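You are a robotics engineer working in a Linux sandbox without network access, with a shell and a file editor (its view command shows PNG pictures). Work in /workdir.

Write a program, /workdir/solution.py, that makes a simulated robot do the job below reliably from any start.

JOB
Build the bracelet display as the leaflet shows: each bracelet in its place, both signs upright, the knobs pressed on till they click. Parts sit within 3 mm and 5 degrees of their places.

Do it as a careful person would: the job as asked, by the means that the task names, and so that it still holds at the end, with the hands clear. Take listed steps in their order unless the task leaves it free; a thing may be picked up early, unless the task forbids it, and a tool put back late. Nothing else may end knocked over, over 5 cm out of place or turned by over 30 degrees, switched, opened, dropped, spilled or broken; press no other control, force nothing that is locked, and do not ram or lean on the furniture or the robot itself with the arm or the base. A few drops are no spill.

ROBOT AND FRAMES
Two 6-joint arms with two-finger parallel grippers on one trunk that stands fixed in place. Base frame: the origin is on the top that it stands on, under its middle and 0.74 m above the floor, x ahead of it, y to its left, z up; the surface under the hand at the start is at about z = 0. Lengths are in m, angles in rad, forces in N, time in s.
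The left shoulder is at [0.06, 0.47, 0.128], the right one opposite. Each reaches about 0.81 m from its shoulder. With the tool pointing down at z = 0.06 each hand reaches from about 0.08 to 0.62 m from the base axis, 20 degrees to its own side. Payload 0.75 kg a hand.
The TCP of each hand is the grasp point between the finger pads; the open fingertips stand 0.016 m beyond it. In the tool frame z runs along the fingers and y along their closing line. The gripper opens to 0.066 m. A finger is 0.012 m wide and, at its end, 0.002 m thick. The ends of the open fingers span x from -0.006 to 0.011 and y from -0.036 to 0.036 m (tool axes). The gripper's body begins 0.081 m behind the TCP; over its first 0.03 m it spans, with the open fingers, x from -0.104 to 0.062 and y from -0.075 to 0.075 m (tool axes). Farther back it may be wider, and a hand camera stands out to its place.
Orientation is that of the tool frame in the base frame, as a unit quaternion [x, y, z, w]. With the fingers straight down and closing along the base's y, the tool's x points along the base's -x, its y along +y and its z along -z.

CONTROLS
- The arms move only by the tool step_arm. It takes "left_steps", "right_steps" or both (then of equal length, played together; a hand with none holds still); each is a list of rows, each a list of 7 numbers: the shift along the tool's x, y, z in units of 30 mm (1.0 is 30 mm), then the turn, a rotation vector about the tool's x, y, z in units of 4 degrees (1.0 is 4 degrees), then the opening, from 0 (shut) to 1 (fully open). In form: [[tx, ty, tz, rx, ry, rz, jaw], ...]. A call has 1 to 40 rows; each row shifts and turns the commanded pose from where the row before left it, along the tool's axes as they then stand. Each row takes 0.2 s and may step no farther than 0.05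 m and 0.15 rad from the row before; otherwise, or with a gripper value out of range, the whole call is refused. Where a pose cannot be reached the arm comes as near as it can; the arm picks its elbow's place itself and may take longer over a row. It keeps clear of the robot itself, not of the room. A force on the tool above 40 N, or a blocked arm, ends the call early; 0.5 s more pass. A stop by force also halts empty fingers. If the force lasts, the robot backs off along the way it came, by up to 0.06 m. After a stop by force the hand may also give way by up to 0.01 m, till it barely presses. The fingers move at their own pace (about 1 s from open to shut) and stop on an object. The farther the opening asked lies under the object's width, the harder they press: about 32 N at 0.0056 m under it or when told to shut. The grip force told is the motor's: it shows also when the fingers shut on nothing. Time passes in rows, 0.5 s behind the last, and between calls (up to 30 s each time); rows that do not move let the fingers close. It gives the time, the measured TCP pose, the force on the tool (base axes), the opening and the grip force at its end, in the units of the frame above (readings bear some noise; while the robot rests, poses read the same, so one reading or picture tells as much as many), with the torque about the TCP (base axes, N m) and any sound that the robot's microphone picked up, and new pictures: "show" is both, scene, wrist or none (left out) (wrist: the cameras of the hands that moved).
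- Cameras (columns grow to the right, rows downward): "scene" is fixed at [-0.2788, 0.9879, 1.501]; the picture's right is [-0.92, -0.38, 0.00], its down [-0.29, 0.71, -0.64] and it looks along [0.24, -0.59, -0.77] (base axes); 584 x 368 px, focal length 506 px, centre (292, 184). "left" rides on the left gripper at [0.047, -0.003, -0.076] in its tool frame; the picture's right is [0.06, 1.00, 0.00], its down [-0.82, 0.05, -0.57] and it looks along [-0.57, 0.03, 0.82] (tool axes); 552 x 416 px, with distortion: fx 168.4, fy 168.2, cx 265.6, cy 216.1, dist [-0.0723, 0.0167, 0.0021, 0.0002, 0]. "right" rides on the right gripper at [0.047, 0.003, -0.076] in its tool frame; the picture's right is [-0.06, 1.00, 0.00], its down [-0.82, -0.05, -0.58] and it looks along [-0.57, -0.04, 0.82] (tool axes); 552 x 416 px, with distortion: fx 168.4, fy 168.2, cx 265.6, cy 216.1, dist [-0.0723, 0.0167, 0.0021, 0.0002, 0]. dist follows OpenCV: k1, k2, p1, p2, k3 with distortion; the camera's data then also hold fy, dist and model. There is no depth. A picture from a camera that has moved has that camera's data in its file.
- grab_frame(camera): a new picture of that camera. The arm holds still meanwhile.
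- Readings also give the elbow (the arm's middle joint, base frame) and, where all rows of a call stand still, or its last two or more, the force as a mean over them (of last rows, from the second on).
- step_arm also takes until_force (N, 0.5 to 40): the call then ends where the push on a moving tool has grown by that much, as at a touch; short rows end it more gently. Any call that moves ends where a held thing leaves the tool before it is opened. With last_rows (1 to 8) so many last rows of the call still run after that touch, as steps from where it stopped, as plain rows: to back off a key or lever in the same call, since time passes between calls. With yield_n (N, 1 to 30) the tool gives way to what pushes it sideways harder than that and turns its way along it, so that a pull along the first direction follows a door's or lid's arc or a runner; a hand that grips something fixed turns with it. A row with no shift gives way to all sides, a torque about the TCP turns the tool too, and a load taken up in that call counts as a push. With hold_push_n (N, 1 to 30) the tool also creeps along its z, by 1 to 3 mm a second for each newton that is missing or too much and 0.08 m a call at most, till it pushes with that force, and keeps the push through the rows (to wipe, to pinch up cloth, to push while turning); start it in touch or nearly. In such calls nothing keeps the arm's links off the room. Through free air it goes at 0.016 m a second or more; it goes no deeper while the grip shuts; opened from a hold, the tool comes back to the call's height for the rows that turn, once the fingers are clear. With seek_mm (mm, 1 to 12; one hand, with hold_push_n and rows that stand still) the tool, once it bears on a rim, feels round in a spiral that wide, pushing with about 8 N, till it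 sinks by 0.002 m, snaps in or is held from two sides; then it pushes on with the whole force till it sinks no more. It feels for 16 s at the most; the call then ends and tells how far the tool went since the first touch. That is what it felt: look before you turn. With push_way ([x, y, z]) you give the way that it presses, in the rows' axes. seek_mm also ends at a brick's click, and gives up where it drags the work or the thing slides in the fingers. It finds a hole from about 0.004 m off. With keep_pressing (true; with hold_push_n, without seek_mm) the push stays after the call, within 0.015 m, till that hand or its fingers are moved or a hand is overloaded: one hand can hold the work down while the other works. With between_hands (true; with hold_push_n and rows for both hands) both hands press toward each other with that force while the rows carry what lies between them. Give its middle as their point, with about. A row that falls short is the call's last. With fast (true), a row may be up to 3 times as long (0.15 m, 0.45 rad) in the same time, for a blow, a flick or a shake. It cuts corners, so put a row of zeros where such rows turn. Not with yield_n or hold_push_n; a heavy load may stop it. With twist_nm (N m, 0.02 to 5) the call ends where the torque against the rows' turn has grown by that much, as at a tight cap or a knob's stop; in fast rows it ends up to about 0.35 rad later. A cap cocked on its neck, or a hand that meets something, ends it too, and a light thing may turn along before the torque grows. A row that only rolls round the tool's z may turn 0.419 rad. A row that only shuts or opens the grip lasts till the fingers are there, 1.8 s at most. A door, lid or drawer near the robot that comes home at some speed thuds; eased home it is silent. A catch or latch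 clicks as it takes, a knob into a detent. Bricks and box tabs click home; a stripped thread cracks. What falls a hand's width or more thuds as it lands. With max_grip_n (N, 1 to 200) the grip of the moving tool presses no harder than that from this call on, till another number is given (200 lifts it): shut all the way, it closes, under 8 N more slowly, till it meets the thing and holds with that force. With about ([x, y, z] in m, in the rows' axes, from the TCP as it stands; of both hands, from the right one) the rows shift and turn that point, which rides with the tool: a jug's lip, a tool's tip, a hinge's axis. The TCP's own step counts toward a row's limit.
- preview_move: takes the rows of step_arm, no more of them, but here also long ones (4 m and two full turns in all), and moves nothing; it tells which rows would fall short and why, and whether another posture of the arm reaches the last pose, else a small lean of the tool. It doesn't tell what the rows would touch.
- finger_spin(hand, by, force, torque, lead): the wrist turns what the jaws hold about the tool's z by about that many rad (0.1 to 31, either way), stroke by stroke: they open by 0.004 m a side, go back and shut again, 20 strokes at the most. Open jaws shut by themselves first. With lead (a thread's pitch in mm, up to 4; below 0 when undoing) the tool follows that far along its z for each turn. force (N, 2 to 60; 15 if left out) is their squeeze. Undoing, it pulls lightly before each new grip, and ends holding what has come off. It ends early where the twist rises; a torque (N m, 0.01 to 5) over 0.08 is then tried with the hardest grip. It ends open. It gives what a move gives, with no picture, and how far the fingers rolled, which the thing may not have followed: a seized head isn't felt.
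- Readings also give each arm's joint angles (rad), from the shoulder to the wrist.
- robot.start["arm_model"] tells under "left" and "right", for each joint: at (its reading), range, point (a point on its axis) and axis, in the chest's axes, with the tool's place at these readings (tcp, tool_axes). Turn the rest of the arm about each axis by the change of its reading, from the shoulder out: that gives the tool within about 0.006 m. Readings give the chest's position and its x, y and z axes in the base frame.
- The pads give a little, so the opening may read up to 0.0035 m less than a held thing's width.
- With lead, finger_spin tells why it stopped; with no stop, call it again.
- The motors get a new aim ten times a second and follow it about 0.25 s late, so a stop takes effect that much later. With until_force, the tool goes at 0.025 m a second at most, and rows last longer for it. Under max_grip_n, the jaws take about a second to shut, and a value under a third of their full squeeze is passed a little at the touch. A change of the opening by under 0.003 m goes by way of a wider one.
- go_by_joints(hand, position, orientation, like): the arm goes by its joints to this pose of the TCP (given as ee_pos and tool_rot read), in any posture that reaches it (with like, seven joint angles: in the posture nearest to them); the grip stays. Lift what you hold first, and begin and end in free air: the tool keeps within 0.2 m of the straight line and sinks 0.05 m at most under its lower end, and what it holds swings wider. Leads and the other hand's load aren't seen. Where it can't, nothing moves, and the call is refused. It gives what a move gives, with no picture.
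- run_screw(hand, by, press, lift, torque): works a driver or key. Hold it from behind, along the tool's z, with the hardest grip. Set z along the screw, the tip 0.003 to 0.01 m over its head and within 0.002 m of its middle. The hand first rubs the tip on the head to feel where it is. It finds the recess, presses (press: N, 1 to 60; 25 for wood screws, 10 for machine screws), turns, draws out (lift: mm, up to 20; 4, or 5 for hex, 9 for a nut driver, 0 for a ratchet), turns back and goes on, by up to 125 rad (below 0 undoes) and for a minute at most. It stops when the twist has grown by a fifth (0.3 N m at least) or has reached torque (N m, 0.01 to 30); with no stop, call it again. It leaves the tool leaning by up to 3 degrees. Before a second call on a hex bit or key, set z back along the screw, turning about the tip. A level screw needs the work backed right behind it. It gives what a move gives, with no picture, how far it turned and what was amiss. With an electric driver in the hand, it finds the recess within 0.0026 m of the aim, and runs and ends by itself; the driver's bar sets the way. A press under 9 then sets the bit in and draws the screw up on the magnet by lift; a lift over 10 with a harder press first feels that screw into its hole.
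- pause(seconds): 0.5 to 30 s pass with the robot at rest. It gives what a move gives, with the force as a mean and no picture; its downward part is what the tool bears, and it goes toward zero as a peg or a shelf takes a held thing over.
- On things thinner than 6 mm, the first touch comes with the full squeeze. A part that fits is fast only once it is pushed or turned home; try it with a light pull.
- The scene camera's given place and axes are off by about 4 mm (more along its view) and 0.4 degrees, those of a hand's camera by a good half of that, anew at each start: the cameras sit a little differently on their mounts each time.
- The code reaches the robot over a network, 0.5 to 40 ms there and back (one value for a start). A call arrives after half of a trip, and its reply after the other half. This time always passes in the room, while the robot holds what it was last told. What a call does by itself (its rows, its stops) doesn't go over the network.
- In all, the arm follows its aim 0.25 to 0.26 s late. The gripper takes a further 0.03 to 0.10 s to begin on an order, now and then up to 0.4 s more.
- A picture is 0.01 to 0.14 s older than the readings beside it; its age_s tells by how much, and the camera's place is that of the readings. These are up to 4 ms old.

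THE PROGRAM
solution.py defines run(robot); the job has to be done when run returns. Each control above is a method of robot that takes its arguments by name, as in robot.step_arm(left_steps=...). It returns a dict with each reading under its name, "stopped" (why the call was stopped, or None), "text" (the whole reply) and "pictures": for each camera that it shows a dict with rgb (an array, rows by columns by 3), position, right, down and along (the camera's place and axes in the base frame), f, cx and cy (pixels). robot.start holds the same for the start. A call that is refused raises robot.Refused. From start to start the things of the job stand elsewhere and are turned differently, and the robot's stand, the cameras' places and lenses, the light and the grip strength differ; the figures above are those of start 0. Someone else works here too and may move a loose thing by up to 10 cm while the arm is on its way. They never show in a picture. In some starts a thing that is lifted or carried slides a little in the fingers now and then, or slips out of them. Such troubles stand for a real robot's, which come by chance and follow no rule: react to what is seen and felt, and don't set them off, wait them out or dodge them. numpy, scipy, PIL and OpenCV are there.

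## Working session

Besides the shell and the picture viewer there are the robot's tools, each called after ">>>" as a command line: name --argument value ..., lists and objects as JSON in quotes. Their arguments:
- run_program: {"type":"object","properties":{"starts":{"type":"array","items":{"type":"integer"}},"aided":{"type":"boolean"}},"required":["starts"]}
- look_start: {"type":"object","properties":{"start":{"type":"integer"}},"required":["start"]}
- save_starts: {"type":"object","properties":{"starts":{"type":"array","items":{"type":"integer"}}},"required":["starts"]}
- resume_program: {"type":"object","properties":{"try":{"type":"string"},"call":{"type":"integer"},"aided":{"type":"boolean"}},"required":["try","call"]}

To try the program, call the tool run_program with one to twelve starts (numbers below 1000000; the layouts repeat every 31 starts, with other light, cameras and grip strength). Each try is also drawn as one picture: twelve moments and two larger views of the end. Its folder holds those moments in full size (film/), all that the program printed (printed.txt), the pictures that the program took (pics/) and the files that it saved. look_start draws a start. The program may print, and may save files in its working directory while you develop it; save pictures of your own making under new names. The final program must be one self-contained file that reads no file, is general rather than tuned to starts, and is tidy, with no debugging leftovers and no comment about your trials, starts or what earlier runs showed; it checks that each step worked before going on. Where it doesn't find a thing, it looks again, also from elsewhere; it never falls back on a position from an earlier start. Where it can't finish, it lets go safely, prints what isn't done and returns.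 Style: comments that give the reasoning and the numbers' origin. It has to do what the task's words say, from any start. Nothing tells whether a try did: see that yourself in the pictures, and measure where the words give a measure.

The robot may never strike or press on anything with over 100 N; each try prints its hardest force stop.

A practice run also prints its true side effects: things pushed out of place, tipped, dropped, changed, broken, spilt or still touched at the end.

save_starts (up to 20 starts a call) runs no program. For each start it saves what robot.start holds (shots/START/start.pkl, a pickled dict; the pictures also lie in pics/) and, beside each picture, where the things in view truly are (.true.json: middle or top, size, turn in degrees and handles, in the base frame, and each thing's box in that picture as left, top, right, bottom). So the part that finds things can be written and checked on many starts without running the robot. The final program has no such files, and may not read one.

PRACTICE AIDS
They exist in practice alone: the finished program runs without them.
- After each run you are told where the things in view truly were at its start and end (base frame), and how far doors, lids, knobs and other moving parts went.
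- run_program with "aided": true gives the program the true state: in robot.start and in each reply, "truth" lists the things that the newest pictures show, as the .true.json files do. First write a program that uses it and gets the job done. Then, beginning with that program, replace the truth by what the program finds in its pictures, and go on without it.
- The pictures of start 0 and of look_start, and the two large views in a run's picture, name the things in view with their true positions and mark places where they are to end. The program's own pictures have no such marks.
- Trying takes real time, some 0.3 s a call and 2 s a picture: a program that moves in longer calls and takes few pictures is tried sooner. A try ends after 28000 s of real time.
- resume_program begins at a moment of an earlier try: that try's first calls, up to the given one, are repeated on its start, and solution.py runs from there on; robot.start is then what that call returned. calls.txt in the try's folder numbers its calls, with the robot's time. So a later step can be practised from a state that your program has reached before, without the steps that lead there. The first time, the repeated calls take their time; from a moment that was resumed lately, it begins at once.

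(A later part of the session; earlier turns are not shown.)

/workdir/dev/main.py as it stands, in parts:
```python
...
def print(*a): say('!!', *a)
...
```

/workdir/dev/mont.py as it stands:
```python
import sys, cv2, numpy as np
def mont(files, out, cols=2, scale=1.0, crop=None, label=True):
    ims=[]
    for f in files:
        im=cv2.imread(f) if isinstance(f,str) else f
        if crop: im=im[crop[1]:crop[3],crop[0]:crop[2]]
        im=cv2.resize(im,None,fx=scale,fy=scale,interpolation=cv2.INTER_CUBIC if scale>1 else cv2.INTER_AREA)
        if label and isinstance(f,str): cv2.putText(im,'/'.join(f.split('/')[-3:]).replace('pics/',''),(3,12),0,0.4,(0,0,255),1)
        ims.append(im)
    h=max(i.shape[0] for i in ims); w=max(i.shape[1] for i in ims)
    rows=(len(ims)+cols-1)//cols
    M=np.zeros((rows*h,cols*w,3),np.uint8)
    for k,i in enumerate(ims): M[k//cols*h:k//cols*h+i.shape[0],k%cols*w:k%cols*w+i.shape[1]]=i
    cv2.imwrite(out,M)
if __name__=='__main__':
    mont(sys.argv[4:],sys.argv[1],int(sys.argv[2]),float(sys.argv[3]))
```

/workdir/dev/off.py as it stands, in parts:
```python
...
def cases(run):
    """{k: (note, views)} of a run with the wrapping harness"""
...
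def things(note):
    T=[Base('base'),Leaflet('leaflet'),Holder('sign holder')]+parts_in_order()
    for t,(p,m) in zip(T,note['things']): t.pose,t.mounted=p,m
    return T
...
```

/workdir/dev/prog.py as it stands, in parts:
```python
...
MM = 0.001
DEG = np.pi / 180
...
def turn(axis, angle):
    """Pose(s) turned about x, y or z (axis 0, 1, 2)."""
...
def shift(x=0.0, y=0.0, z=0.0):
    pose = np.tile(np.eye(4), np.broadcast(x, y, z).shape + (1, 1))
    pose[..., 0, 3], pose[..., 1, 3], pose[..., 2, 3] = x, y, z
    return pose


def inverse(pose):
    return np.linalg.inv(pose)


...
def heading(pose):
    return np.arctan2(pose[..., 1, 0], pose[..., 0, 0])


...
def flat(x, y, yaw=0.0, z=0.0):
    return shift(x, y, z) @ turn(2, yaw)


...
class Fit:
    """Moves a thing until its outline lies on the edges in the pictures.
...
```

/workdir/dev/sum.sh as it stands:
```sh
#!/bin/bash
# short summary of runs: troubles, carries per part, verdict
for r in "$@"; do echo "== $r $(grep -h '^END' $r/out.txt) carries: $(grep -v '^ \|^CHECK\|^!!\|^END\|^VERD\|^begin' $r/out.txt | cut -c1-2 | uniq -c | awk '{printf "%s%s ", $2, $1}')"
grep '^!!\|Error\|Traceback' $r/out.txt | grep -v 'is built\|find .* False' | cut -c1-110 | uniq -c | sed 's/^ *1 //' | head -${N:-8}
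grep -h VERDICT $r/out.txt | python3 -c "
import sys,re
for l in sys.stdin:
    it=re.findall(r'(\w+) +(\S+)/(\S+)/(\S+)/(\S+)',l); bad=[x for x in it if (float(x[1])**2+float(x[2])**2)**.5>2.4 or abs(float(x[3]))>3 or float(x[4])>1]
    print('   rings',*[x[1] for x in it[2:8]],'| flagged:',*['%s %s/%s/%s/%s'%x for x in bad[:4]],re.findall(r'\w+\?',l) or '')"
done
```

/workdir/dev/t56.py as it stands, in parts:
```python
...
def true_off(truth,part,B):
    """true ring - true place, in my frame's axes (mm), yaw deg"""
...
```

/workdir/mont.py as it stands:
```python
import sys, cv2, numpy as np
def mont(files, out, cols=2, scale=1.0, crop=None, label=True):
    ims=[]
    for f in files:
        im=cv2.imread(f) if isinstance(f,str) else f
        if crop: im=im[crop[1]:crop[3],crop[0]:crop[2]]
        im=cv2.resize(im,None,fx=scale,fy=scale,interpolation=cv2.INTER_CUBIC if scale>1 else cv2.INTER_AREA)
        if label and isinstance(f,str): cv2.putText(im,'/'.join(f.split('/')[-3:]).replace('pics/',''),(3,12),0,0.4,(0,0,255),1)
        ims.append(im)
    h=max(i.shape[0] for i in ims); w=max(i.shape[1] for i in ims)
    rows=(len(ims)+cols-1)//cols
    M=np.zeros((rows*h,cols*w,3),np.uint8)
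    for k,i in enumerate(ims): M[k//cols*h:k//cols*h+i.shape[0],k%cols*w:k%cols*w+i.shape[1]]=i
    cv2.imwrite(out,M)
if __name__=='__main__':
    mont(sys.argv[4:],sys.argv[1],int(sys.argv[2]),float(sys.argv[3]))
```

```bash
cd /workdir; dev/sum.sh runs/028* 2>&1 | cut -c1-260; cat dev/t47.py; cat dev/t56.py; cat dev/off.py
```

```text
== runs/028_start38 END t 928.9 cpu 94 carries: di2 pu1 te2 pi1 ye3 wh1 gr3 to1 br3 pr1 he2 
!! teal bracelet: it has been moved
!! grey bracelet: it isn't where it was
!! find grey bracelet [316.4 -305.2 0.0] T[-5.8 -0.4 -0.1]y162
   rings 0.5 2.4 1.4 0.6 0.4 0.4 | flagged: 
== runs/028_start39 END t 1038.4 cpu 98 carries: di2 pu1 te3 pi2 ye2 wh9 
!! teal bracelet: it has been moved
!! white bracelet: it has been moved
      3 !! white bracelet: it isn't where it was
!! Giving up: the white bracelet won't go into its place.
!! Not done: white bracelet, grey bracelet, top bar, brass knob, brass knob, price sign, header sign
   rings 2.2 1.7 2.6 1.6 4.4 195.0 | flagged: purp 2.2/0/5/0 pink 2.6/0/4/0 whit 4.4/0/14/0 grey 195.0/-58/-21/0 
== runs/028_start40 END t 922.4 cpu 175 carries: di2 pu1 te1 pi1 ye1 wh2 gr8 to1 br2 pr1 he1 
!! grey bracelet: stopped in row 1 (right hand): the force on the tool passed its limit at 41 N (the readings 
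      2 !! grey bracelet: stopped in row 1 (right hand): the force on the tool passed its limit at 40 N (the readings 
!! grey bracelet: stopped in row 1 (right hand): the force on the tool passed its limit at 41 N (the readings 
   rings 1.3 1.0 1.0 1.1 1.2 1.3 | flagged: 
== runs/028_start42 END t 939.0 cpu 90 carries: di2 pu1 te1 pi4 ye1 wh3 gr3 to2 br2 pr1 he1 
   rings 1.0 0.8 1.4 1.1 0.4 1.5 | flagged: 
== runs/028_start44 END t 879.6 cpu 82 carries: di2 pu1 te1 pi1 ye2 wh2 gr1 to1 br3 pr1 he2 
   rings 0.4 0.8 1.5 1.4 1.5 1.3 | flagged: head 1.0/0/0/5 
== runs/028_start45 END t 969.7 cpu 193 carries: di2 pu2 te2 pi1 ye3 wh9 
!! white bracelet: no clear way
!! white bracelet: it isn't where it was
!! find white bracelet [570.6 203.7 0.0] T[-0.9 1.3 1.6]y-0
!! white bracelet: it isn't where it was
!! find white bracelet [570.7 203.9 0.0] T[-1.0 1.0 1.6]y-1
!! white bracelet: it isn't where it was
!! find white bracelet [570.6 203.9 0.0] T[-0.9 1.1 1.6]y-2
!! white bracelet: it isn't where it was
   rings 0.5 1.1 1.3 0.8 313.4 294.6 | flagged: whit 313.4/-58/160/0 grey 294.6/-58/0/0 top 166.9/-88/3/0 bras 125.8/-110/-0/0 
== runs/028_start46 END t 899.6 cpu 86 carries: di2 pu1 te2 pi2 ye2 wh1 gr3 to1 br2 pr1 he1 
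!! pink bracelet: it isn't where it was
!! find pink bracelet [453.1 -286.9 0.0] T[-0.2 -0.7 -2.5]y0
   rings 1.9 0.6 0.8 0.3 0.1 0.8 | flagged: 
== runs/028_start64 END t 1142.4 cpu 85 carries: di2 pu3 te2 pi1 ye2 wh1 gr1 to1 br9 
!! brass knob: stopped in row 8 (left hand): the held thing left the tool; the commanded pose is now the measu
!! find brass knob [319.3 245.5 0.1] T[-2.0 -1.5 0.6]t90
!! brass knob: it doesn't go into its place
!! brass knob: it isn't where it was
!! find brass knob [345.8 243.5 0.5] T[-2.4 -0.7 0.7]t90
      4 !! brass knob: it doesn't go into its place
!! brass knob: stopped in row 1 (left hand): the force on the tool passed its limit at 40 N (the readings are 
!! brass knob: it doesn't go into its place
   rings 0.4 0.4 1.0 1.0 1.5 0.4 | flagged: bras 261.8/-115/-0/120 bras 382.1/-110/-0/0 pric 313.6/-12/-12/0 head 325.1/-100/-12/0 
== runs/028_start66 END t 919.9 cpu 86 carries: di2 pu1 te1 pi3 ye2 wh2 gr3 to1 br2 pr1 he1 
   rings 0.8 0.7 3.6 1.0 1.3 0.4 | flagged: pink 3.6/0/-1/0 
== runs/028_start98 END t 1058.3 cpu 91 carries: di3 pu1 te2 pi1 ye3 wh3 gr2 to1 br2 pr1 he2 
!! display roll: it isn't in the fingers
!! find display roll [494.6 243.7 -0.3] T[1.1 -2.5 0.8]
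   rings 1.4 2.7 1.9 1.2 1.0 1.1 | flagged: teal 2.7/0/-1/0 
from off import *
ims=[]
for spec in sys.argv[3:]:
    run,ks=spec.split(':'); C=cases(glob.glob('runs/%s*'%run)[0])
    for k in ks.split(','):
        n,V=C[int(k)]; T=things(n); t=[x for x in T if x.name==n['thing']][0]
        for v in V:
            im=draw(v,[(t.faces,n['pose'])],int(sys.argv[2]),(200,200) if isinstance(t,Sign) else (130,130) if isinstance(t,Bracelet) else (80,80)); im=cv2.resize(im,(300,300),interpolation=cv2.INTER_AREA); cv2.putText(im,k,(5,20),0,.6,(0,0,255),2); ims.append(im)
mont(ims,'tmp/a.png',int(sys.argv[1]),1)
# ring placements: true offset after release vs. my look; in the gripping tool's level axes
from off import *
def true_off(truth,part,B):
    """true ring - true place, in my frame's axes (mm), yaw deg"""
    b=[x for x in truth if x['name']=='display base']; r=[x for x in truth if x['name']==part.name]
    if not b or not r: return np.full(4,np.nan)
    b,r=b[0],r[0]; TB=flat(b['centre'][0],b['centre'][1],(b['yaw']+90)*DEG); G=TB@part.place
    rolls=[np.array(x['centre'][:2]) for x in truth if x['name']=='display roll' and np.linalg.norm(x['centre'][:2]-G[:2,3])<.01]
    g=(G[:2,3]+rolls[0])/2 if rolls else G[:2,3]
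    y=r['yaw']*DEG; c=np.array(r['centre'][:2])-.003*np.array([np.cos(y),np.sin(y)])
    return np.r_[(c-g)*1e3,(r['foot_top_z'][0]-G[2,3])*1e3,wrap(y-heading(G))/DEG]
if __name__=='__main__':
  for run in sys.argv[1:]:
    C=cases(run); ks=sorted(C); last=None
    for k in ks:
        n,V=C[k]
        if 'bracelet' not in n['thing']: continue
        T=things(n); th=[t for t in T if t.name==n['thing']][0]; G=T[0].pose@th.place
        if n['what']=='held': last=k; continue
        if n['what']=='look' and n['pose'][2,3]>.015 and last:
            nh,Vh=C[last]; tool=Vh[0].tool; y=unit(tool[:2,1]); R=np.array([[y[1],-y[0]],y]); R[0]*=np.sign(R[0]@tool[:2,0])
            Th=things(nh); nb=C.get(last+1,[{}])[0]; Bh=nb['pose'] if nb.get('what')=='base' else Th[0].pose
            mine_h=(nh['pose']-Bh@th.place)[:3,3]*1e3; th_=true_off(Vh[0].truth,th,Bh); ta=true_off(V[-1].truth,th,None)
            look=(n['pose']-G)[:2,3]*1e3
            f=lambda v:'[%4.1f %4.1f]'%tuple(R@v[:2])
            print(run[7:].replace('_start','s'),'%3d'%k,th.name[:4],'held true-mine',f(th_[:2]-mine_h[:2]),'%4.1f'%(th_[2]-mine_h[2]),'after',f(ta),'y%2.0f'%ta[3],'look-true',f(look-ta[:2]),'y%3.0f'%(wrap(heading(n['pose'])-heading(G))/DEG-ta[3]),len(V)); last=None
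import sys,pickle,json,glob,time; sys.path.insert(0,'/workdir/dev'); sys.path.insert(0,'/workdir')
from prog import *
from mont import mont
np.set_printoptions(linewidth=200,suppress=True,precision=2)
class Fake:
    def __init__(s,start): s.start=start
def load(run):
    f=open(run+'/log.pkl','rb'); out=[]
    try:
        while True: out.append(pickle.load(f))
    except Exception: pass
    if isinstance(out[0],list): out=[e[:3] for e in out[0]]
    return out
def pic(p):
    return p if p['rgb'].ndim==3 else dict(p,rgb=cv2.imdecode(p['rgb'],1))
def draw(v,items,scale=2,crop=None):
    im=cv2.resize(v.rgb[...,::-1].copy(),None,fx=scale,fy=scale,interpolation=cv2.INTER_CUBIC); allp=[]
    for faces,pose in items:
        for pieces,paint in faces:
            P,px,n=v.outline(pieces,pose,v.hidden); allp.append(px)
            for p in px: cv2.circle(im,tuple(np.rint(((p+.5)*scale-.5)*16).astype(int)),12,(0,255,0),-1,cv2.LINE_AA,4)
    if crop:
        allp=np.vstack(allp); c=(allp.min(0)+allp.max(0))/2 if len(allp) else np.array([276,150])
        im=cv2.getRectSubPix(im,(int(crop[0]*scale),int(crop[1]*scale)),tuple(map(float,c*scale)))
    return im
def replay(run):
    """views of an e2 run with calibration redone; cached"""
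    import os
    log=load(run); rb=Fake(log[0][2]); arms={s:Arm(rb,s) for s in('right','left')}; C=Calibration(list(arms.values())); V=[]; truth={}
    for e in log:
        if e[0]=='note':
            if e[1]=='view': V[-1].tag=e[2]['tag']
            continue
        n,k,r=e; t=r.get('truth',[]) if isinstance(r,dict) else []; t=t['things'] if isinstance(t,dict) else t
        for x in t: truth[(x['name'],round(x['centre'][0],2),round(x['centre'][1],2))]=x
        if 'right_joint angles' in r:
            for A in arms.values(): A.take(r)
        for side,p in r['pictures'].items():
            if side!='scene':
                A=arms[side]; V.append(View(pic(p),A)); V[-1].tag='start'
    truth=list(truth.values()); b=[t for t in truth if t['name']=='display base'][0]
    if os.path.exists(run+'/cal.pkl'): cal=pickle.load(open(run+'/cal.pkl','rb'))
    else:
        for v in V[:2]: C.see_fingers(v)
        for v in V:
            if v.tag=='base' or (v.tag=='survey' and not any(s[0] is v.arm and s[1] is not None for s in C.evidence)):
                v.update()
                if v.tag=='survey':
                    sc,pose=search([v],WALNUT,Base.stencils,np.arange(0,180,6)*DEG,(.15,-.3),(.55,.15),(),1)[0]
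                    f=max([Fit(Base.faces,pose@turn(2,a),[v],[.03]*3+[.1]*3,16) for a in(0,np.pi)],key=lambda f:f.support)
                    if not C.places: C.places.append(np.r_[f.pose[:2,3],heading(f.pose)])
                else: f=Fit(Base.faces,C.base(),[v],[.02]*3+[.06]*3,16)
                if f.support>.6: C.see_base(v,f)
        cal=(C.places,{s:(a.offsets,a.mount) for s,a in arms.items()}); pickle.dump(cal,open(run+'/cal.pkl','wb'))
    for s,a in arms.items(): a.offsets,a.mount=cal[1][s]
    for v in V: v.update()
    return V,truth,flat(*cal[0][-1])
RUNS=['runs/010_start7']+sorted(r for r in glob.glob('runs/011_*') if not r.endswith('12'))
def tpose(t,z=None):
    return flat(t['centre'][0],t['centre'][1],t['yaw']*DEG,t['foot_top_z'][0] if z is None else z)
def target(v,truth):
    ts=[t for t in truth if t['name']==v.tag]
    return min(ts,key=lambda t:np.linalg.norm(v.project(np.array(t['centre']))-[265,110]))
def crop(v,p,w,h,scale):
    c=v.project(np.array(p)); im=cv2.getRectSubPix(v.rgb[...,::-1].copy(),(w,h),tuple(map(float,c)))
    return cv2.resize(im,None,fx=scale,fy=scale,interpolation=cv2.INTER_CUBIC)
def mine(T,B):
    """truth -> my frame through the base; returns function(t,z)->pose"""
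    b=[t for t in T if t['name']=='display base'][0]; M=B@inverse(flat(b['centre'][0],b['centre'][1],(b['yaw']+90)*DEG))
    return lambda t,z=None: M@tpose(t,z)
def rectify(v,pose,u,w,cell):
    """picture on the plane z=0 of pose; columns x in u, rows y in w (mm)"""
    g=grid((u[0]*MM,w[0]*MM),(u[1]*MM,w[1]*MM),cell*MM); px=v.project(apply(pose,g))
    im=sample(v.rgb[...,::-1].copy(),px,cv2.INTER_CUBIC); im[~v.shows(px)]=(255,0,255); return im
def ck(run,n=0):
    import prog
    u=pickle.Unpickler(open('%s/ck%02d.pkl'%(run,n),'rb')); u.persistent_load=lambda k:getattr(prog,{'_c':'Knob'}.get(k,k)); return u.load()
def allviews(run,job):
    """every hand picture of the run, with the job's calibration"""
    V=[]
    for e in load(run):
        if e[0] in('note','refused'): continue
        r=e[2]
        if 'right_joint angles' in r and e[0]!='grab_frame':
            for a in job.arms: a.take(r)
        for a in job.arms:
            if a.side in r['pictures']: V.append(View(pic(r['pictures'][a.side]),a)); V[-1].truth=r.get('truth')
    return V
def cases(run):
    """{k: (note, views)} of a run with the wrapping harness"""
    log=load(run); rb=Fake(log[0][2]); arms={s:Arm(rb,s) for s in('right','left')}; raw=[]; out={}
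    for e in log:
        if e[0]=='refused': continue
        if e[0]=='note':
            n=e[2]; A=arms[n['side']]; A.offsets,A.mount=n['offsets'],n['mount']; V=[]
            for p,j,o,t in raw[-n['n']:]:
                A.joints,A.opening=j,o; V.append(View(pic(p),A)); V[-1].truth=t['things'] if isinstance(t,dict) else t
            out[n['k']]=(n,V); continue
        r=e[2]
        if e[0]!='grab_frame': last=r
        for s,A in arms.items():
            if s in r['pictures']: A.take(last); raw.append((r['pictures'][s],A.joints,A.opening,r.get('truth')))
    return out
def things(note):
    T=[Base('base'),Leaflet('leaflet'),Holder('sign holder')]+parts_in_order()
    for t,(p,m) in zip(T,note['things']): t.pose,t.mounted=p,m
    return T
def truerr(view,T,thing,pose):
    """truth - mine (mm), through the base"""
    b=[x for x in view.truth if x['name']=='display base']; ts=[x for x in view.truth if x['name']==thing.name]
    if not b or not ts: return np.full(3,np.nan)
    b=b[0]; M=T[0].pose@inverse(flat(b['centre'][0],b['centre'][1],(b['yaw']+90)*DEG))
    h=np.vstack(thing.hull()); c=apply(pose,(h.min(0)+h.max(0))/2)
    return min((apply(M,np.array(x['centre']))-c for x in ts),key=np.linalg.norm)*1e3
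```

```bash
cd /workdir; sed -n "/CHECKPOINT 4 /,/CHECKPOINT 5 /p" runs/028_start66/out.txt | cut -c1-130; cat dev/main.py
```

```text
CHECKPOINT 4 call 229 t 296.2 cpu 36
pink c229 r g0 y225 l12 $0.8 
 look#35 1.00 [-0.1 0.6 0.0][0.0 0.0 0.3] T[1.1 0.3 -0.8]y-0
 last#36 1.00 [-0.2 0.1 0.0][0.0 0.0 1.4]
 held#37  w60.3 [0.0 0.0 0.0][0.0 0.0 0.0]
 held#38 0.93  [0.0 0.0 0.0][0.0 0.0 0.0]
 held#39 0.85  [0.0 0.0 0.0][0.0 0.0 0.0] T[0.8 -1.5 0.1]y-0
 base#40 0.97 [-0.9 -0.0 0.0]
 held#41 0.80  [0.5 0.0 -1.0][0.0 0.0 0.0] T[1.0 0.4 -1.2]y-0
 release [0.1 -0.1 3.8]
 base#42 0.93/0.97 [0.7 0.3 -0.3]
 look#43 1.00 [0.0 -1.4 -0.0][0.0 0.0 0.0] T[1.8 1.7 -0.4]y-0
pink c279 r g0 y225 l24 $1.4 
 base#44 0.96/0.99 [-0.6 -0.0 -0.6]
 look#45 1.00 [-1.2 -0.2 0.0][0.0 0.0 0.0] T[2.3 1.9 -0.7]y0
 base#46 0.98 [-0.3 0.1 0.1]
 held#47  w61.0 [0.0 0.0 0.0][0.0 0.0 0.0] T[2.5 1.7 -0.5]y-0
 held#48 0.99  [0.0 0.0 0.0][0.0 0.0 0.0] T[2.7 1.4 -0.8]y0
 release [-0.3 0.1 4.5]
 base#49 0.92/0.99 [0.5 -0.3 0.1]
 look#50 1.00 [-1.2 -2.6 0.0][0.0 0.0 0.0] T[4.7 4.4 -0.1]y-1
pink c309 r g0 y225 l24 $1.5 
 base#51 0.97/0.99 [-0.0 -0.2 0.1]
 look#52 1.00 [1.2 1.6 -0.0][0.0 0.0 0.0] T[3.6 2.6 -0.0]y-1
CHECKPOINT 5 call 314 t 395.4 cpu 45

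# dev harness: logging by wrapping, checkpoints, truth comparison, overlays
RESUME = None
STOP = 99
SKIP = ()
_st = {'k': 0, 'n0': 0}
_print = print
def print(*a): say('!!', *a)
def _v(x): return '[' + ' '.join('%.1f' % v for v in np.ravel(x)) + ']'
def _d(d): return _v(d[:3] * 1e3) + _v(d[3:] / DEG)
def _overlay(what, thing, pose, views):
    k = _st['k'] = _st['k'] + 1; ims = []
    for view in views:
        im = cv2.resize(view.rgb[..., ::-1].copy(), None, fx=2, fy=2, interpolation=cv2.INTER_CUBIC)
        for pieces, _ in thing.faces:
            for p in view.outline(pieces, pose, view.hidden)[1]: cv2.circle(im, tuple(np.rint((p * 2 + .5) * 16).astype(int)), 12, (0, 255, 0), -1, cv2.LINE_AA, 4)
        ims.append(im)
    cv2.imwrite('o%03d_%s_%s.jpg' % (k, what, thing.name.split()[0]), np.hstack(ims), [1, 85])
    job = _st['job']
    _st['rb'].note('dev', what=what, thing=thing.name, pose=pose, k=k, n=len(views), side=view.arm.side, offsets=view.arm.offsets, mount=view.arm.mount,
                   things=[(t.pose, t.mounted) for t in job.world.things], held=view.arm.held)
    return k
def _truth(thing, pose):
    t = _st['rb'].truth; b = [x for x in t if x['name'] == 'display base']
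    if b: _st['b'] = b[0]
    ts = [x for x in t if x['name'] == thing.name]
    if not ts or 'b' not in _st: return ''
    b = _st['b']; M = _st['job'].base.pose @ inverse(flat(b['centre'][0], b['centre'][1], (b['yaw'] + 90) * DEG))
    h = np.vstack(thing.hull()); c = apply(pose, (h.min(0) + h.max(0)) / 2)
    x = min(ts, key=lambda x: np.linalg.norm(apply(M, np.array(x['centre'])) - c))
    yaw = wrap(heading(M) + x['yaw'] * DEG - heading(pose))
    return ' T%s' % _v((apply(M, np.array(x['centre'])) - c) * 1e3) + ('' if isinstance(thing, (Roll, Knob)) else 'y%.0f' % ((yaw if isinstance(thing, Bracelet) else wrap(2 * yaw) / 2) / DEG)) + ('t%d' % x['tilt'] if x['tilt'] else '')
def _wrap(cls, name):
    def deco(f):
        old = getattr(cls, name) if cls else globals()[name]
        new = lambda *a, **k: f(old, *a, **k)
        setattr(cls, name, new) if cls else globals().__setitem__(name, new)
    return deco
def _measure(old, self, views, pose, others, reach, spreads=None):
    p, s = old(self, views, pose, others, reach, spreads)
    if spreads and not isinstance(self, Base):
        what = 'base' if isinstance(self, Base) else 'last' if spreads == [SNUG] else 'look'
        k = _overlay(what, self, p, views)
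        say(' %s#%d %.2f' % (what, k, s), _d(difference(p, pose)) + (_truth(self, p) if what == 'look' else ''))
    return p, s
_wrap(Thing, 'measure')(_measure); _wrap(Bracelet, 'measure')(_measure)
@_wrap(Job, 'see_base')
def _(old, job, views):
    b = job.base.pose; F = globals()['Fit']; fits = []
    globals()['Fit'] = lambda *a, **k: fits.append(F(*a, **k)) or fits[-1]
    try: r = old(job, views)
    finally: globals()['Fit'] = F
    k = _overlay('base', job.base, job.base.pose, views); d = difference(job.base.pose, flat(*b[:2, 3], heading(b)))
    say(' base#%d' % k, '/'.join('%.2f' % f.support for f in fits), _v(d[:3] * 1e3)); return r
def _held(old, self, view, held, others, lifted):
    _st['s'] = None; F = globals()['Fit']; fits = []
    globals()['Fit'] = lambda *a, **k: fits.append(F(*a, **k)) or fits[-1]
    try: p = old(self, view, held, others, lifted)
    finally: globals()['Fit'] = F
    k = _overlay('held', self, view.tool @ p, [view]); s = fits[0].support if fits else _st['s']
    near = np.linalg.norm((view.tool @ p - _st['job'].base.pose)[:2, 3]) < .09
    say(' held#%d' % k, '%.2f' % s if s else '', '' if lifted else 'w%.1f' % (view.opening * 1e3), _d(difference(p, held)) + (_truth(self, view.tool @ p) if near else '')); return p
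for _c in (Part, Bracelet, Knob): _wrap(_c, 'measure_held')(_held)
del _c
@_wrap(Braid, 'follow')
def _(old, *a):
    r = old(*a); _st['s'] = r[1]; return r
@_wrap(Arm, 'settle')
def _(old, *a, **k):
    e = old(*a, **k)
    if np.hypot(*e[:2]) > .7e-3 or abs(e[2]) > 1.5e-3: say(' settle', _v(e * 1e3))
    return e
@_wrap(Job, 'feel_down')
def _(old, job, arm, goal):
    hs = []; f = arm.follow
    def g(path, **k):
        f(path, **k); hs.append(('o' if len(path) > 1 else '') + '%.0f' % (job.height(arm, goal) * 1e3))
    arm.follow = g
    try: return old(job, arm, goal)
    finally: del arm.follow; say(' feel', *hs)
@_wrap(Job, 'release')
def _(old, job, move, goal):
    arm = move.arm; say(' release', _v((arm.tool() @ arm.held - goal)[:3, 3] * 1e3), *arm.heard); arm.heard.clear(); return old(job, move, goal)
@_wrap(None, 'plan')
def _(old, world, part, base):
    m = old(world, part, base)
    say('%s c%d %s g%d y%.0f l%.0f $%.1f %s' % (part.name.split()[0], _st['rb'].n + _st['n0'], m.arm.side[0], part.grips.index(m.grip), YAWS[m.index[0]] / DEG, LEANS[m.index[1]] / DEG, m.cost, '' if m.final else 'relay%s' % _v(m.goal[:2, 3] * 1e3))); return m
@_wrap(Job, 'find')
def _(old, job, thing, *a, **k):
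    r = old(job, thing, *a, **k)
    if _st.get('begun') or not r: say('!! find', thing.name, r and _v(thing.pose[:3, 3] * 1e3) + _truth(thing, thing.pose))
    return r
@_wrap(Job, 'begin')
def _(old, job):
    if not RESUME:
        _st['job'] = job; old(job)
        say('begin', [job.calibration.pictures(a) for a in job.arms], len(job.calibration.places))
    else:
        u = _pickle.Unpickler(open('%s/ck%02d.pkl' % RESUME[:2], 'rb')); u.persistent_load = lambda k: globals()[k]
        job.__dict__.update(u.load().__dict__); job.robot = rb = _st['rb']; _st['job'] = job; _st['n0'] = RESUME[2]; job.share_out = lambda: 0
        for a in job.arms: a.robot = rb; a.take(rb.start)
        for p, q in zip(job.parts, parts_in_order()):
            if not p.mounted: p.__dict__.update({k: v for k, v in q.__dict__.items() if k != 'pose'})
    _st['begun'] = True
@_wrap(Job, 'mount')
def _(old, job, part):
    n = job.parts.index(part)
    if n >= STOP or n in SKIP or part.mounted: return
    checkpoint(job, _st['rb'], n); old(job, part)
def checkpoint(job, rb, n):
    keep = job.robot; job.robot = None; so = job.__dict__.pop('share_out', 0)
    for a in job.arms: a.robot = None; a.reply = None
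    ev = job.calibration.evidence; job.calibration.evidence = []
    with open('ck%02d.pkl' % n, 'wb') as f:
        p = _pickle.Pickler(f); names = {id(v): k for k, v in globals().items() if isinstance(v, type) and v.__module__ == __name__}
        p.persistent_id = lambda o: names.get(id(o)); p.dump(job)
    job.robot = keep; job.calibration.evidence = ev
    for a in job.arms: a.robot = keep
    say('CHECKPOINT', n, 'call', rb.n + _st['n0'], 't', rb.t, 'cpu %.0f' % _time.process_time())
@_wrap(None, 'run')
def _(old, robot):
    rb = _st['rb'] = Logged(robot)
    try: old(rb)
    finally:
        _st['t'] = rb.t; r = rb.grab_frame(camera='scene'); say('END t', _st.get('t'), 'cpu %.0f' % _time.process_time())

        say('VERDICT', verdict(rb.truth))
def verdict(t):
    b = [x for x in t if x['name'] == 'display base']
    if not b: return 'no truth'
    B = flat(b[0]['centre'][0], b[0]['centre'][1], (b[0]['yaw'] + 90) * DEG); out = []
    for p in parts_in_order():
        G = B @ p.place; ts = [x for x in t if x['name'] == p.name]
        if not ts: out.append(p.name[:4] + '?'); continue
        x = min(ts, key=lambda x: np.linalg.norm(x['centre'][:2] - G[:2, 3]))
        c = np.array(x['centre']); yaw = x['yaw'] * DEG
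        if isinstance(p, Bracelet): c[:2] -= 0.003 * np.array([np.cos(yaw), np.sin(yaw)])
        dy = wrap((yaw - heading(G)) * len(p.turns)) / len(p.turns) / DEG * (len(p.turns) < 24)
        out.append('%s %.1f/%.0f/%.0f/%d' % (p.name[:4], np.linalg.norm(c[:2] - G[:2, 3]) * 1e3, (x['foot_top_z'][0] - G[2, 3]) * 1e3, dy, x['tilt']))
    return ' '.join(out)
```

```bash
cd /workdir; python3 dev/t47.py 4 3 028_start66:43,45,50,52; python3 dev/t56.py runs/028* | awk '{print}' | cut -c1-140 | awk -F'look-true ' '{split($2,a,/[][]/); n=split(a[2],b," "); e=sqrt(b[1]^2+b[2]^2); if(e>1.0) print}'
```

```text
8s38  36 teal held true-mine [-0.9 -1.4] -2.3 after [-2.8 -0.7] y 1 look-true [ 1.7  0.6] y -1 2
8s38  45 pink held true-mine [-1.6 -0.1] -1.0 after [-1.4 -0.7] y 0 look-true [ 1.4  0.6] y -0 2
8s38  66 yell held true-mine [ 1.8 -0.5] -0.2 after [-0.7 -0.6] y 0 look-true [ 0.3  1.3] y  0 2
8s39  25 purp held true-mine [-1.6  0.1] -3.4 after [-1.4 -0.6] y 2 look-true [ 1.0  0.3] y -2 2
8s39  84 whit held true-mine [-5.2 -0.7] -5.1 after [-4.2 -1.0] y 0 look-true [ 3.5  5.5] y-23 2
8s39  97 whit held true-mine [-2.2 -0.7] -1.1 after [-2.0  0.0] y19 look-true [ 2.7  2.5] y -8 2
8s39 104 whit held true-mine [-7.1  0.5] -2.4 after [-4.0 -1.3] y 7 look-true [ 6.9 -2.1] y -7 2
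8s39 111 whit held true-mine [-7.9 -0.6] -2.8 after [-4.5  1.2] y15 look-true [ 5.0  4.8] y-15 2
8s39 118 whit held true-mine [-10.2  0.2] -2.1 after [-4.4 -0.6] y14 look-true [ 9.2 -3.4] y-13 2
8s40  43 pink held true-mine [-1.1  0.4] -0.3 after [-0.1  0.5] y 0 look-true [-0.0 -1.2] y  0 2
8s40  87 grey held true-mine [ 0.0 -0.2]  0.0 after [-0.3  0.8] y 1 look-true [ 1.0 -0.8] y -1 2
8s42  82 whit held true-mine [-3.6 -1.2] -2.8 after [-2.6 -0.7] y 0 look-true [ 1.7  0.5] y -0 2
8s42 105 grey held true-mine [-0.9 -0.7] -1.4 after [ 0.4  0.2] y 1 look-true [-0.0 -1.1] y -1 2
8s44  43 pink held true-mine [-1.1 -0.1] -1.2 after [-0.4  1.1] y 1 look-true [ 1.4 -0.6] y -1 2
8s44  66 whit held true-mine [-0.7 -0.2] -0.1 after [-1.1  0.5] y-1 look-true [-0.9 -0.6] y  1 2
8s45  25 purp held true-mine [-1.3  1.2] -2.0 after [-0.9 -0.5] y 1 look-true [-0.2 -1.0] y -1 2
8s45  32 purp held true-mine [-1.8  0.0] -1.7 after [-0.7  0.1] y 0 look-true [ 0.5 -1.3] y -0 2
8s45  48 teal held true-mine [ 0.6 -1.3]  0.9 after [-0.8  0.1] y 0 look-true [ 1.4  0.2] y -0 2
8s45  71 yell held true-mine [-2.1 -0.2]  0.2 after [-0.6 -0.4] y 0 look-true [ 0.0 -1.1] y -0 2
8s46  73 whit held true-mine [-1.2  0.1] -0.3 after [ 0.4  0.1] y-1 look-true [-1.0  0.6] y  1 2
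8s46  82 grey held true-mine [-0.6 -0.8] -1.4 after [-0.6 -0.5] y 0 look-true [-0.2 -1.4] y -0 2
8s64  25 purp held true-mine [-0.6  0.2] -1.9 after [ 0.9 -0.6] y 0 look-true [ 1.0 -0.1] y  0 2
8s64  64 pink held true-mine [-1.8 -0.4] -0.9 after [-1.1 -1.1] y 0 look-true [ 1.5  0.8] y  0 2
8s64  96 grey held true-mine [-0.3 -0.2]  0.4 after [ 0.2  0.3] y 0 look-true [-0.1 -1.2] y  0 2
8s66  43 pink held true-mine [-2.1 -0.4] -2.6 after [-1.1 -0.4] y 0 look-true [ 2.8 -0.3] y  0 2
8s66  50 pink held true-mine [-3.4 -1.0] -0.9 after [-3.9 -0.3] y-1 look-true [ 6.7 -0.1] y  1 2
8s66  75 whit held true-mine [-0.9  0.2] -0.4 after [-1.6 -0.9] y-1 look-true [-1.5 -0.2] y  1 2
8s66  91 grey held true-mine [-0.9 -1.6] -0.9 after [ 0.3 -0.7] y 1 look-true [ 0.8 -1.2] y -1 2
8s66 105 grey held true-mine [ 0.4 -2.0]  0.7 after [-0.3  0.1] y 0 look-true [ 0.7 -0.9] y -0 2
8s98  37 teal held true-mine [ 0.7  0.4] -0.6 after [ 0.3  1.4] y 0 look-true [ 1.3 -0.7] y -0 2
8s98  53 pink held true-mine [-1.1 -0.5] -0.0 after [-1.5 -0.5] y 0 look-true [ 1.0  0.1] y  0 2
8s98  62 yell held true-mine [-2.1  0.2] -2.5 after [-1.8 -0.9] y-2 look-true [-0.6  0.9] y  2 2
```

View /workdir/tmp/a.png

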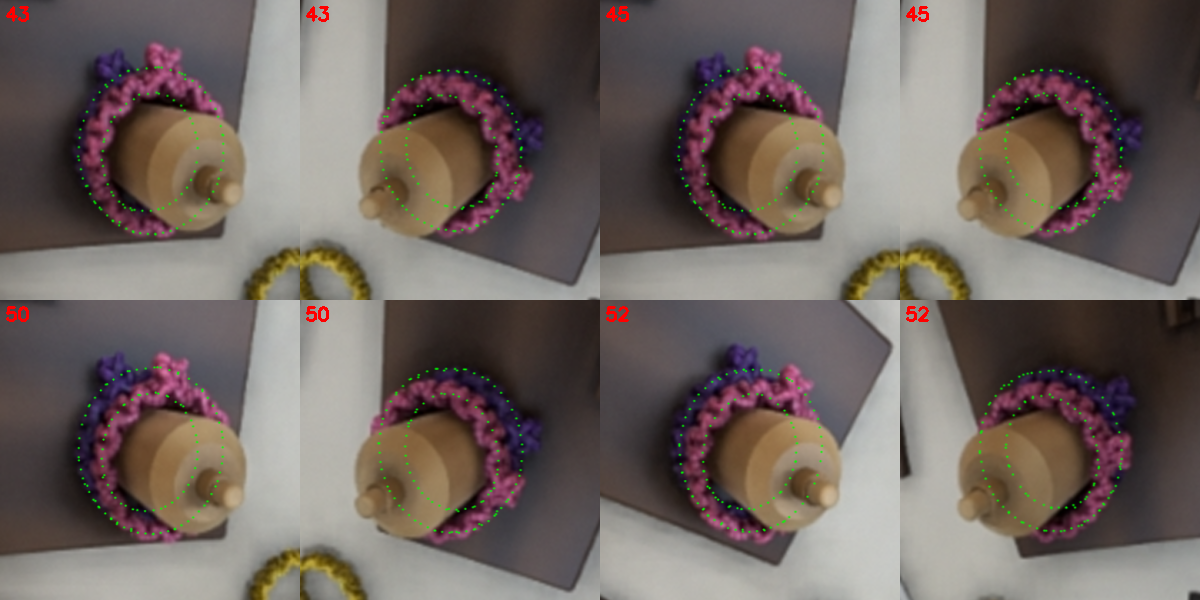

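```bash
cd /workdir; sed -n "/CHECKPOINT 6 /,/END/p" runs/028_start39/out.txt | cut -c1-110 | head -50; python3 dev/t47.py 4 3 028_start39:84,86,97,104
```

```text
CHECKPOINT 6 call 403 t 523.5 cpu 63
white c403 r g0 y315 l24 $1.4 
 look#74 1.00 [-0.1 0.3 0.0][0.0 0.0 -3.1] T[-1.3 -0.1 -1.6]y1
 last#75 1.00 [-4.2 0.2 0.0][0.0 0.0 0.0]
!! white bracelet: it has been moved
white c422 r g0 y345 l24 $1.6 
 look#76 1.00 [3.6 -2.9 0.0][0.0 0.0 -0.6] T[-0.7 2.6 -1.6]y1
 settle [0.2 -1.1 0.8]
 last#77 0.94 [-2.9 -2.1 0.0][0.0 0.0 0.0]
 held#78  w60.8 [0.0 0.0 0.0][0.0 0.0 0.0]
 held#79 0.93  [0.0 0.0 0.0][0.0 0.0 0.0]
 held#80 0.87  [0.0 0.0 0.0][0.0 0.0 0.0] T[-2.3 4.6 -4.1]y-0t1
 base#81 0.97 [-0.4 0.9 0.0]
 held#82 0.95  [0.0 0.0 0.0][0.0 0.0 0.0] T[-3.6 5.2 -3.2]y0
 release [0.8 0.5 5.2]
 base#83 0.95/0.99 [0.9 -0.4 -0.3]
 look#84 0.53 [-3.3 -1.5 -0.0][0.2 -0.1 -22.9] T[2.2 5.4 -0.9]y23
white c481 r g0 y315 l12 $1.4 
 base#85 0.95/0.99 [0.1 -0.4 0.0]
 look#86 0.36 [-1.0 -1.2 -0.0][0.0 0.0 0.0] T[3.2 6.4 -0.6]y23
!! white bracelet: it isn't where it was
!! find white bracelet False
!! find white bracelet False
!! find white bracelet False
!! find white bracelet False
!! find white bracelet False
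!! find white bracelet False
!! find white bracelet False
white c541 r g0 y315 l12 $1.8 
 base#87 0.96/0.98 [-0.2 0.4 -0.2]
 look#88 0.53 [-4.6 -1.3 0.0][0.0 -0.2 -24.1] T[2.0 5.5 -0.2]y24
white c547 r g0 y315 l12 $1.7 
 base#89 0.95/0.98 [0.1 -0.2 -0.1]
 look#90 0.38 [-1.1 -1.0 0.0][0.0 0.0 0.0] T[3.3 6.3 -0.1]y24
!! white bracelet: it isn't where it was
!! find white bracelet False
!! find white bracelet False
!! find white bracelet False
!! find white bracelet False
!! find white bracelet False
!! find white bracelet False
!! find white bracelet False
white c607 r g0 y315 l12 $1.7 
 base#91 0.94/1.00 [-0.2 0.1 -0.0]
 look#92 0.52 [-4.0 -1.6 0.0][0.0 0.0 0.0] T[2.9 6.2 -0.1]y-0
 base#93 0.98 [-0.2 0.6 0.0]
 held#94  w62.6 [0.0 0.0 0.0][0.0 0.0 0.0] T[-1.2 1.8 0.0]y19
 held#95 0.98  [0.0 0.0 0.0][0.0 0.0 0.0] T[-0.9 1.8 -0.4]y19
 release [-0.1 0.1 3.9]
 base#96 0.89/0.98 [0.3 -0.3 -0.4]
```

View /workdir/tmp/a.png

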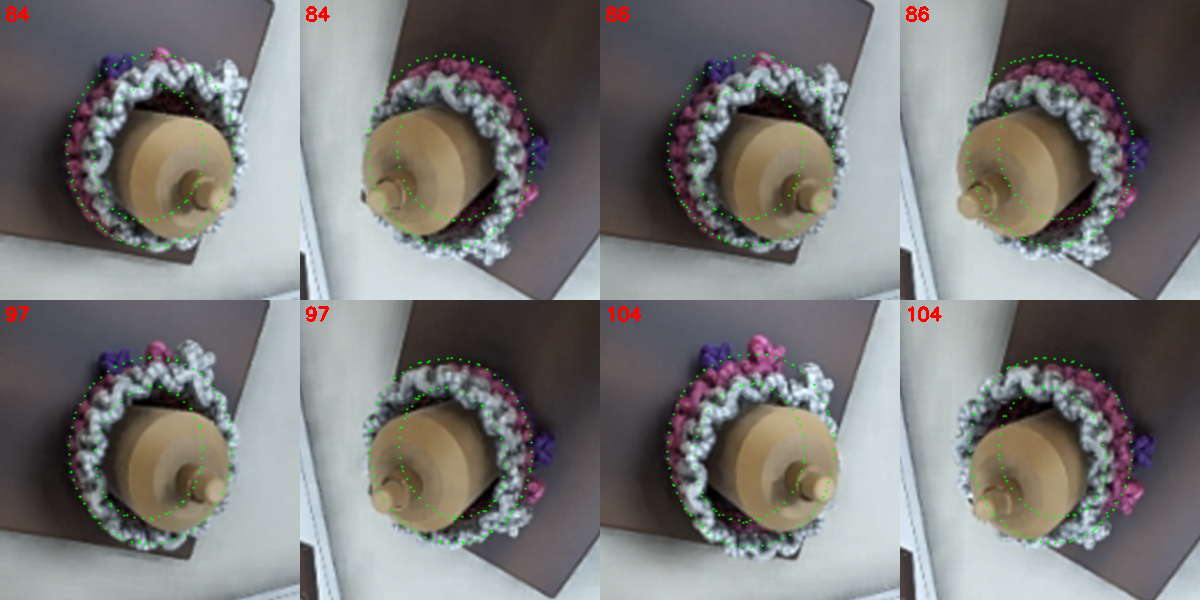

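```bash
cd /workdir; python3 dev/t47.py 4 3 028_start39:74,75,76,77 028_start45:74,76 2>&1 | tail -3; sed -n "/CHECKPOINT 6 /,/END/p" runs/028_start45/out.txt | cut -c1-110 | head -16; ls runs | tr '\n' ' '; du -sh runs; df -h /workdir | tail -1
```

```text
CHECKPOINT 6 call 444 t 538.7 cpu 60
white c444 l g2 y225 l-12 $12.6 relay[180.0 40.0]
 look#79 1.00 [-0.0 1.4 0.0][0.0 0.0 -0.2] T[-1.0 1.5 1.6]y0
 last#80 0.43 [0.3 0.6 0.0][0.0 0.0 -1.7]
 held#81  w9.1 [0.0 0.0 0.0][0.0 0.0 0.0]
 held#82 0.80  [0.0 0.0 0.0][0.0 0.0 0.0]
!! white bracelet: no clear way
 held#83 0.93  [0.0 0.0 0.0][0.0 0.0 0.0]
 release [0.8 0.3 0.1]
white c484 l g1 y165 l-12 $12.6 relay[180.0 40.0]
 look#84 1.00 [-2.6 0.5 0.0][0.0 0.0 -3.6] T[-0.3 1.1 1.6]y-1
 settle [1.6 -0.5 2.0]
 last#85 0.23 [0.3 -0.0 0.0][0.0 0.0 1.8]
!! white bracelet: it isn't where it was
!! find white bracelet [570.6 203.7 0.0] T[-0.9 1.3 1.6]y-0
white c511 l g1 y165 l-12 $12.6 relay[180.0 40.0]
003_start1 004_start0 005_start0 005_start1 006_start0 006_start1 006_start2 006_start35 006_start4 006_start47 007_start1 008_start0 008_start1 009_start10 009_start12 009_start17 009_start22 009_start27 009_start28 009_start3 009_start30 009_start6 009_start7 010_start7 011_start10 011_start12 011_start17 011_start22 011_start27 011_start3 011_start30 012_start0 013_start3 014_start5 015_start3 016_start3 017_start3 018_start3 019_start0 020_start0 021_start0 022_start0 022_start3 023_start1 023_start10 023_start12 023_start27 023_start6 024_start1 024_start12 025_start1 026_start1 026_start12 027_start33 028_start38 028_start39 028_start40 028_start42 028_start44 028_start45 028_start46 028_start64 028_start66 028_start98 3.6G	runs
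/dev/vda        252G  6.5G   75G   8% /
```

View /workdir/tmp/a.png

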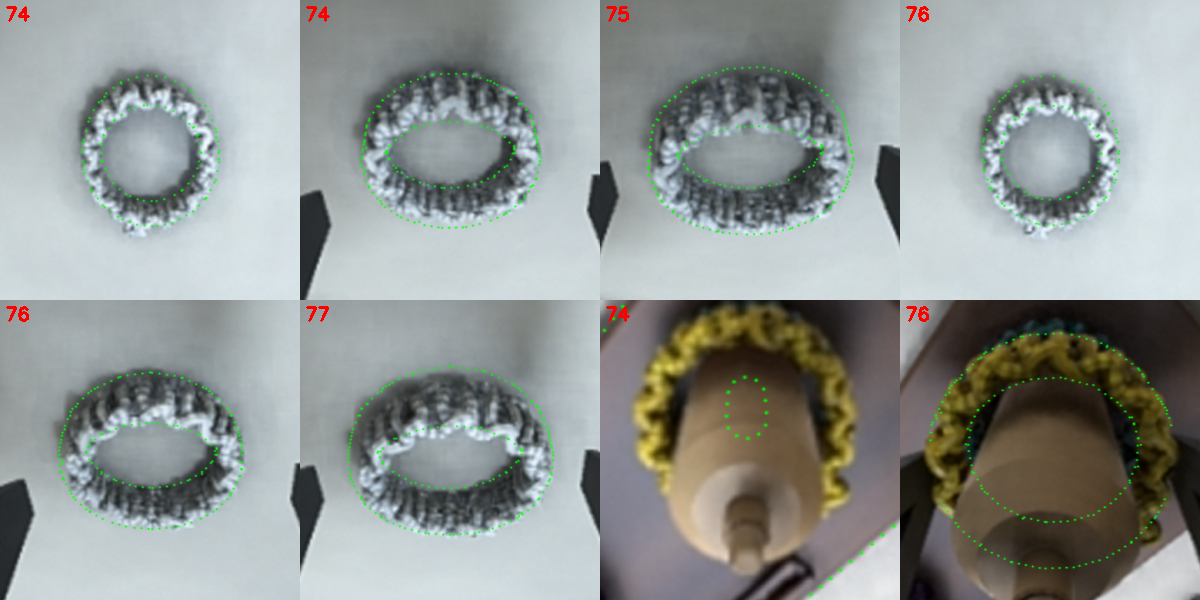

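```bash
cd /workdir
cp -r src src_v5; cat > dev/t65.py <<'E'
# extract ring looks (seated + table) with truth
from off import *
from t56 import true_off
for run in sys.argv[1:]:
    C=cases(run); ks=sorted(C); out=[]; table=None
    for k in ks:
        n,V=C[k]
        if 'bracelet' not in n['thing']: continue
        T=things(n); th=[t for t in T if t.name==n['thing']][0]; B=T[0].pose; G=B@th.place
        if n['what']=='held':
            if table is not None and 'tool' not in table: table['tool']=V[0].tool; table['w']=V[0].opening; table['gview']=V[0]
            lastheld=k; continue
        if th.pose is None: continue
        e=dict(run=run[5:].replace('_start','s'),k=k,name=th.name,things=n['things'],old=n['pose'],views=V,what=n['what'])
        if n['pose'][2,3]>.015:
            others=[t for t in T if t.pose is not None and t is not T[0]]; riders=[t for t in T if t.mounted and isinstance(t,(Roll,Bar))]
            for v in V:
                f=Fit(T[0],flat(*B[:2,3],heading(B)),[v],[5*MM,5*MM,2*MM,.005,.005,.02],18,None,others,riders)
                if f.support>.6: v.pose=B@inverse(f.pose)@v.pose; v.covers={}
            t=true_off(V[-1].truth,th,None); e['kind']='seated'; e['true']=shift(t[0]*MM,t[1]*MM)@G@turn(2,t[3]*DEG); e['dz']=t[2]
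            if table is not None and 'tool' in table and table['name']==th.name and 'after' not in table:
                nh,Vh=C[lastheld]; table['after']=t; table['tool2']=Vh[0].tool
        else:
            b=[x for x in V[-1].truth if x['name']=='display base'] or bb; bb=b
            r=[x for v in V for x in v.truth if x['name']==th.name]
            if not r: continue
            r=r[-1]; y=r['yaw']*DEG; c=np.array(r['centre'][:2])-.003*np.array([np.cos(y),np.sin(y)])
            e['kind']='table'; e['true']=B@inverse(flat(b[0]['centre'][0],b[0]['centre'][1],(b[0]['yaw']+90)*DEG))@flat(*c,y)
            if n['what']=='look': table=e
            elif table is not None: table['lview']=V[0]
        for v in V: v.truth=None
        out.append(e)
    for k in ks:
        for v in C[k][1]: v.arm=None; v.truth=None; v.covers={}
    pickle.dump(out,open('tmp/rc_%s.pkl'%run[5:].replace('_start','s'),'wb')); print(run,len(out),flush=True)
E
sed -i 's/^for run in sys.argv\[1:\]:/bb=None\nfor run in sys.argv[1:]:/' dev/t65.py
(python3 dev/t65.py runs/023* runs/027* runs/028_start3* > tmp/l1 2>&1 &  python3 dev/t65.py runs/028_start[4-9]* > tmp/l2 2>&1; wait); cat tmp/l1 tmp/l2; du -ch tmp/rc_* | tail -1
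```

```text
runs/023_start1 34
runs/023_start10 21
runs/023_start12 28
runs/023_start27 26
runs/023_start6 23
runs/027_start33 3
runs/028_start38 26
runs/028_start39 36
runs/028_start40 31
runs/028_start42 32
runs/028_start44 22
runs/028_start45 38
runs/028_start46 28
runs/028_start64 26
runs/028_start66 29
runs/028_start98 30
734M	total
```

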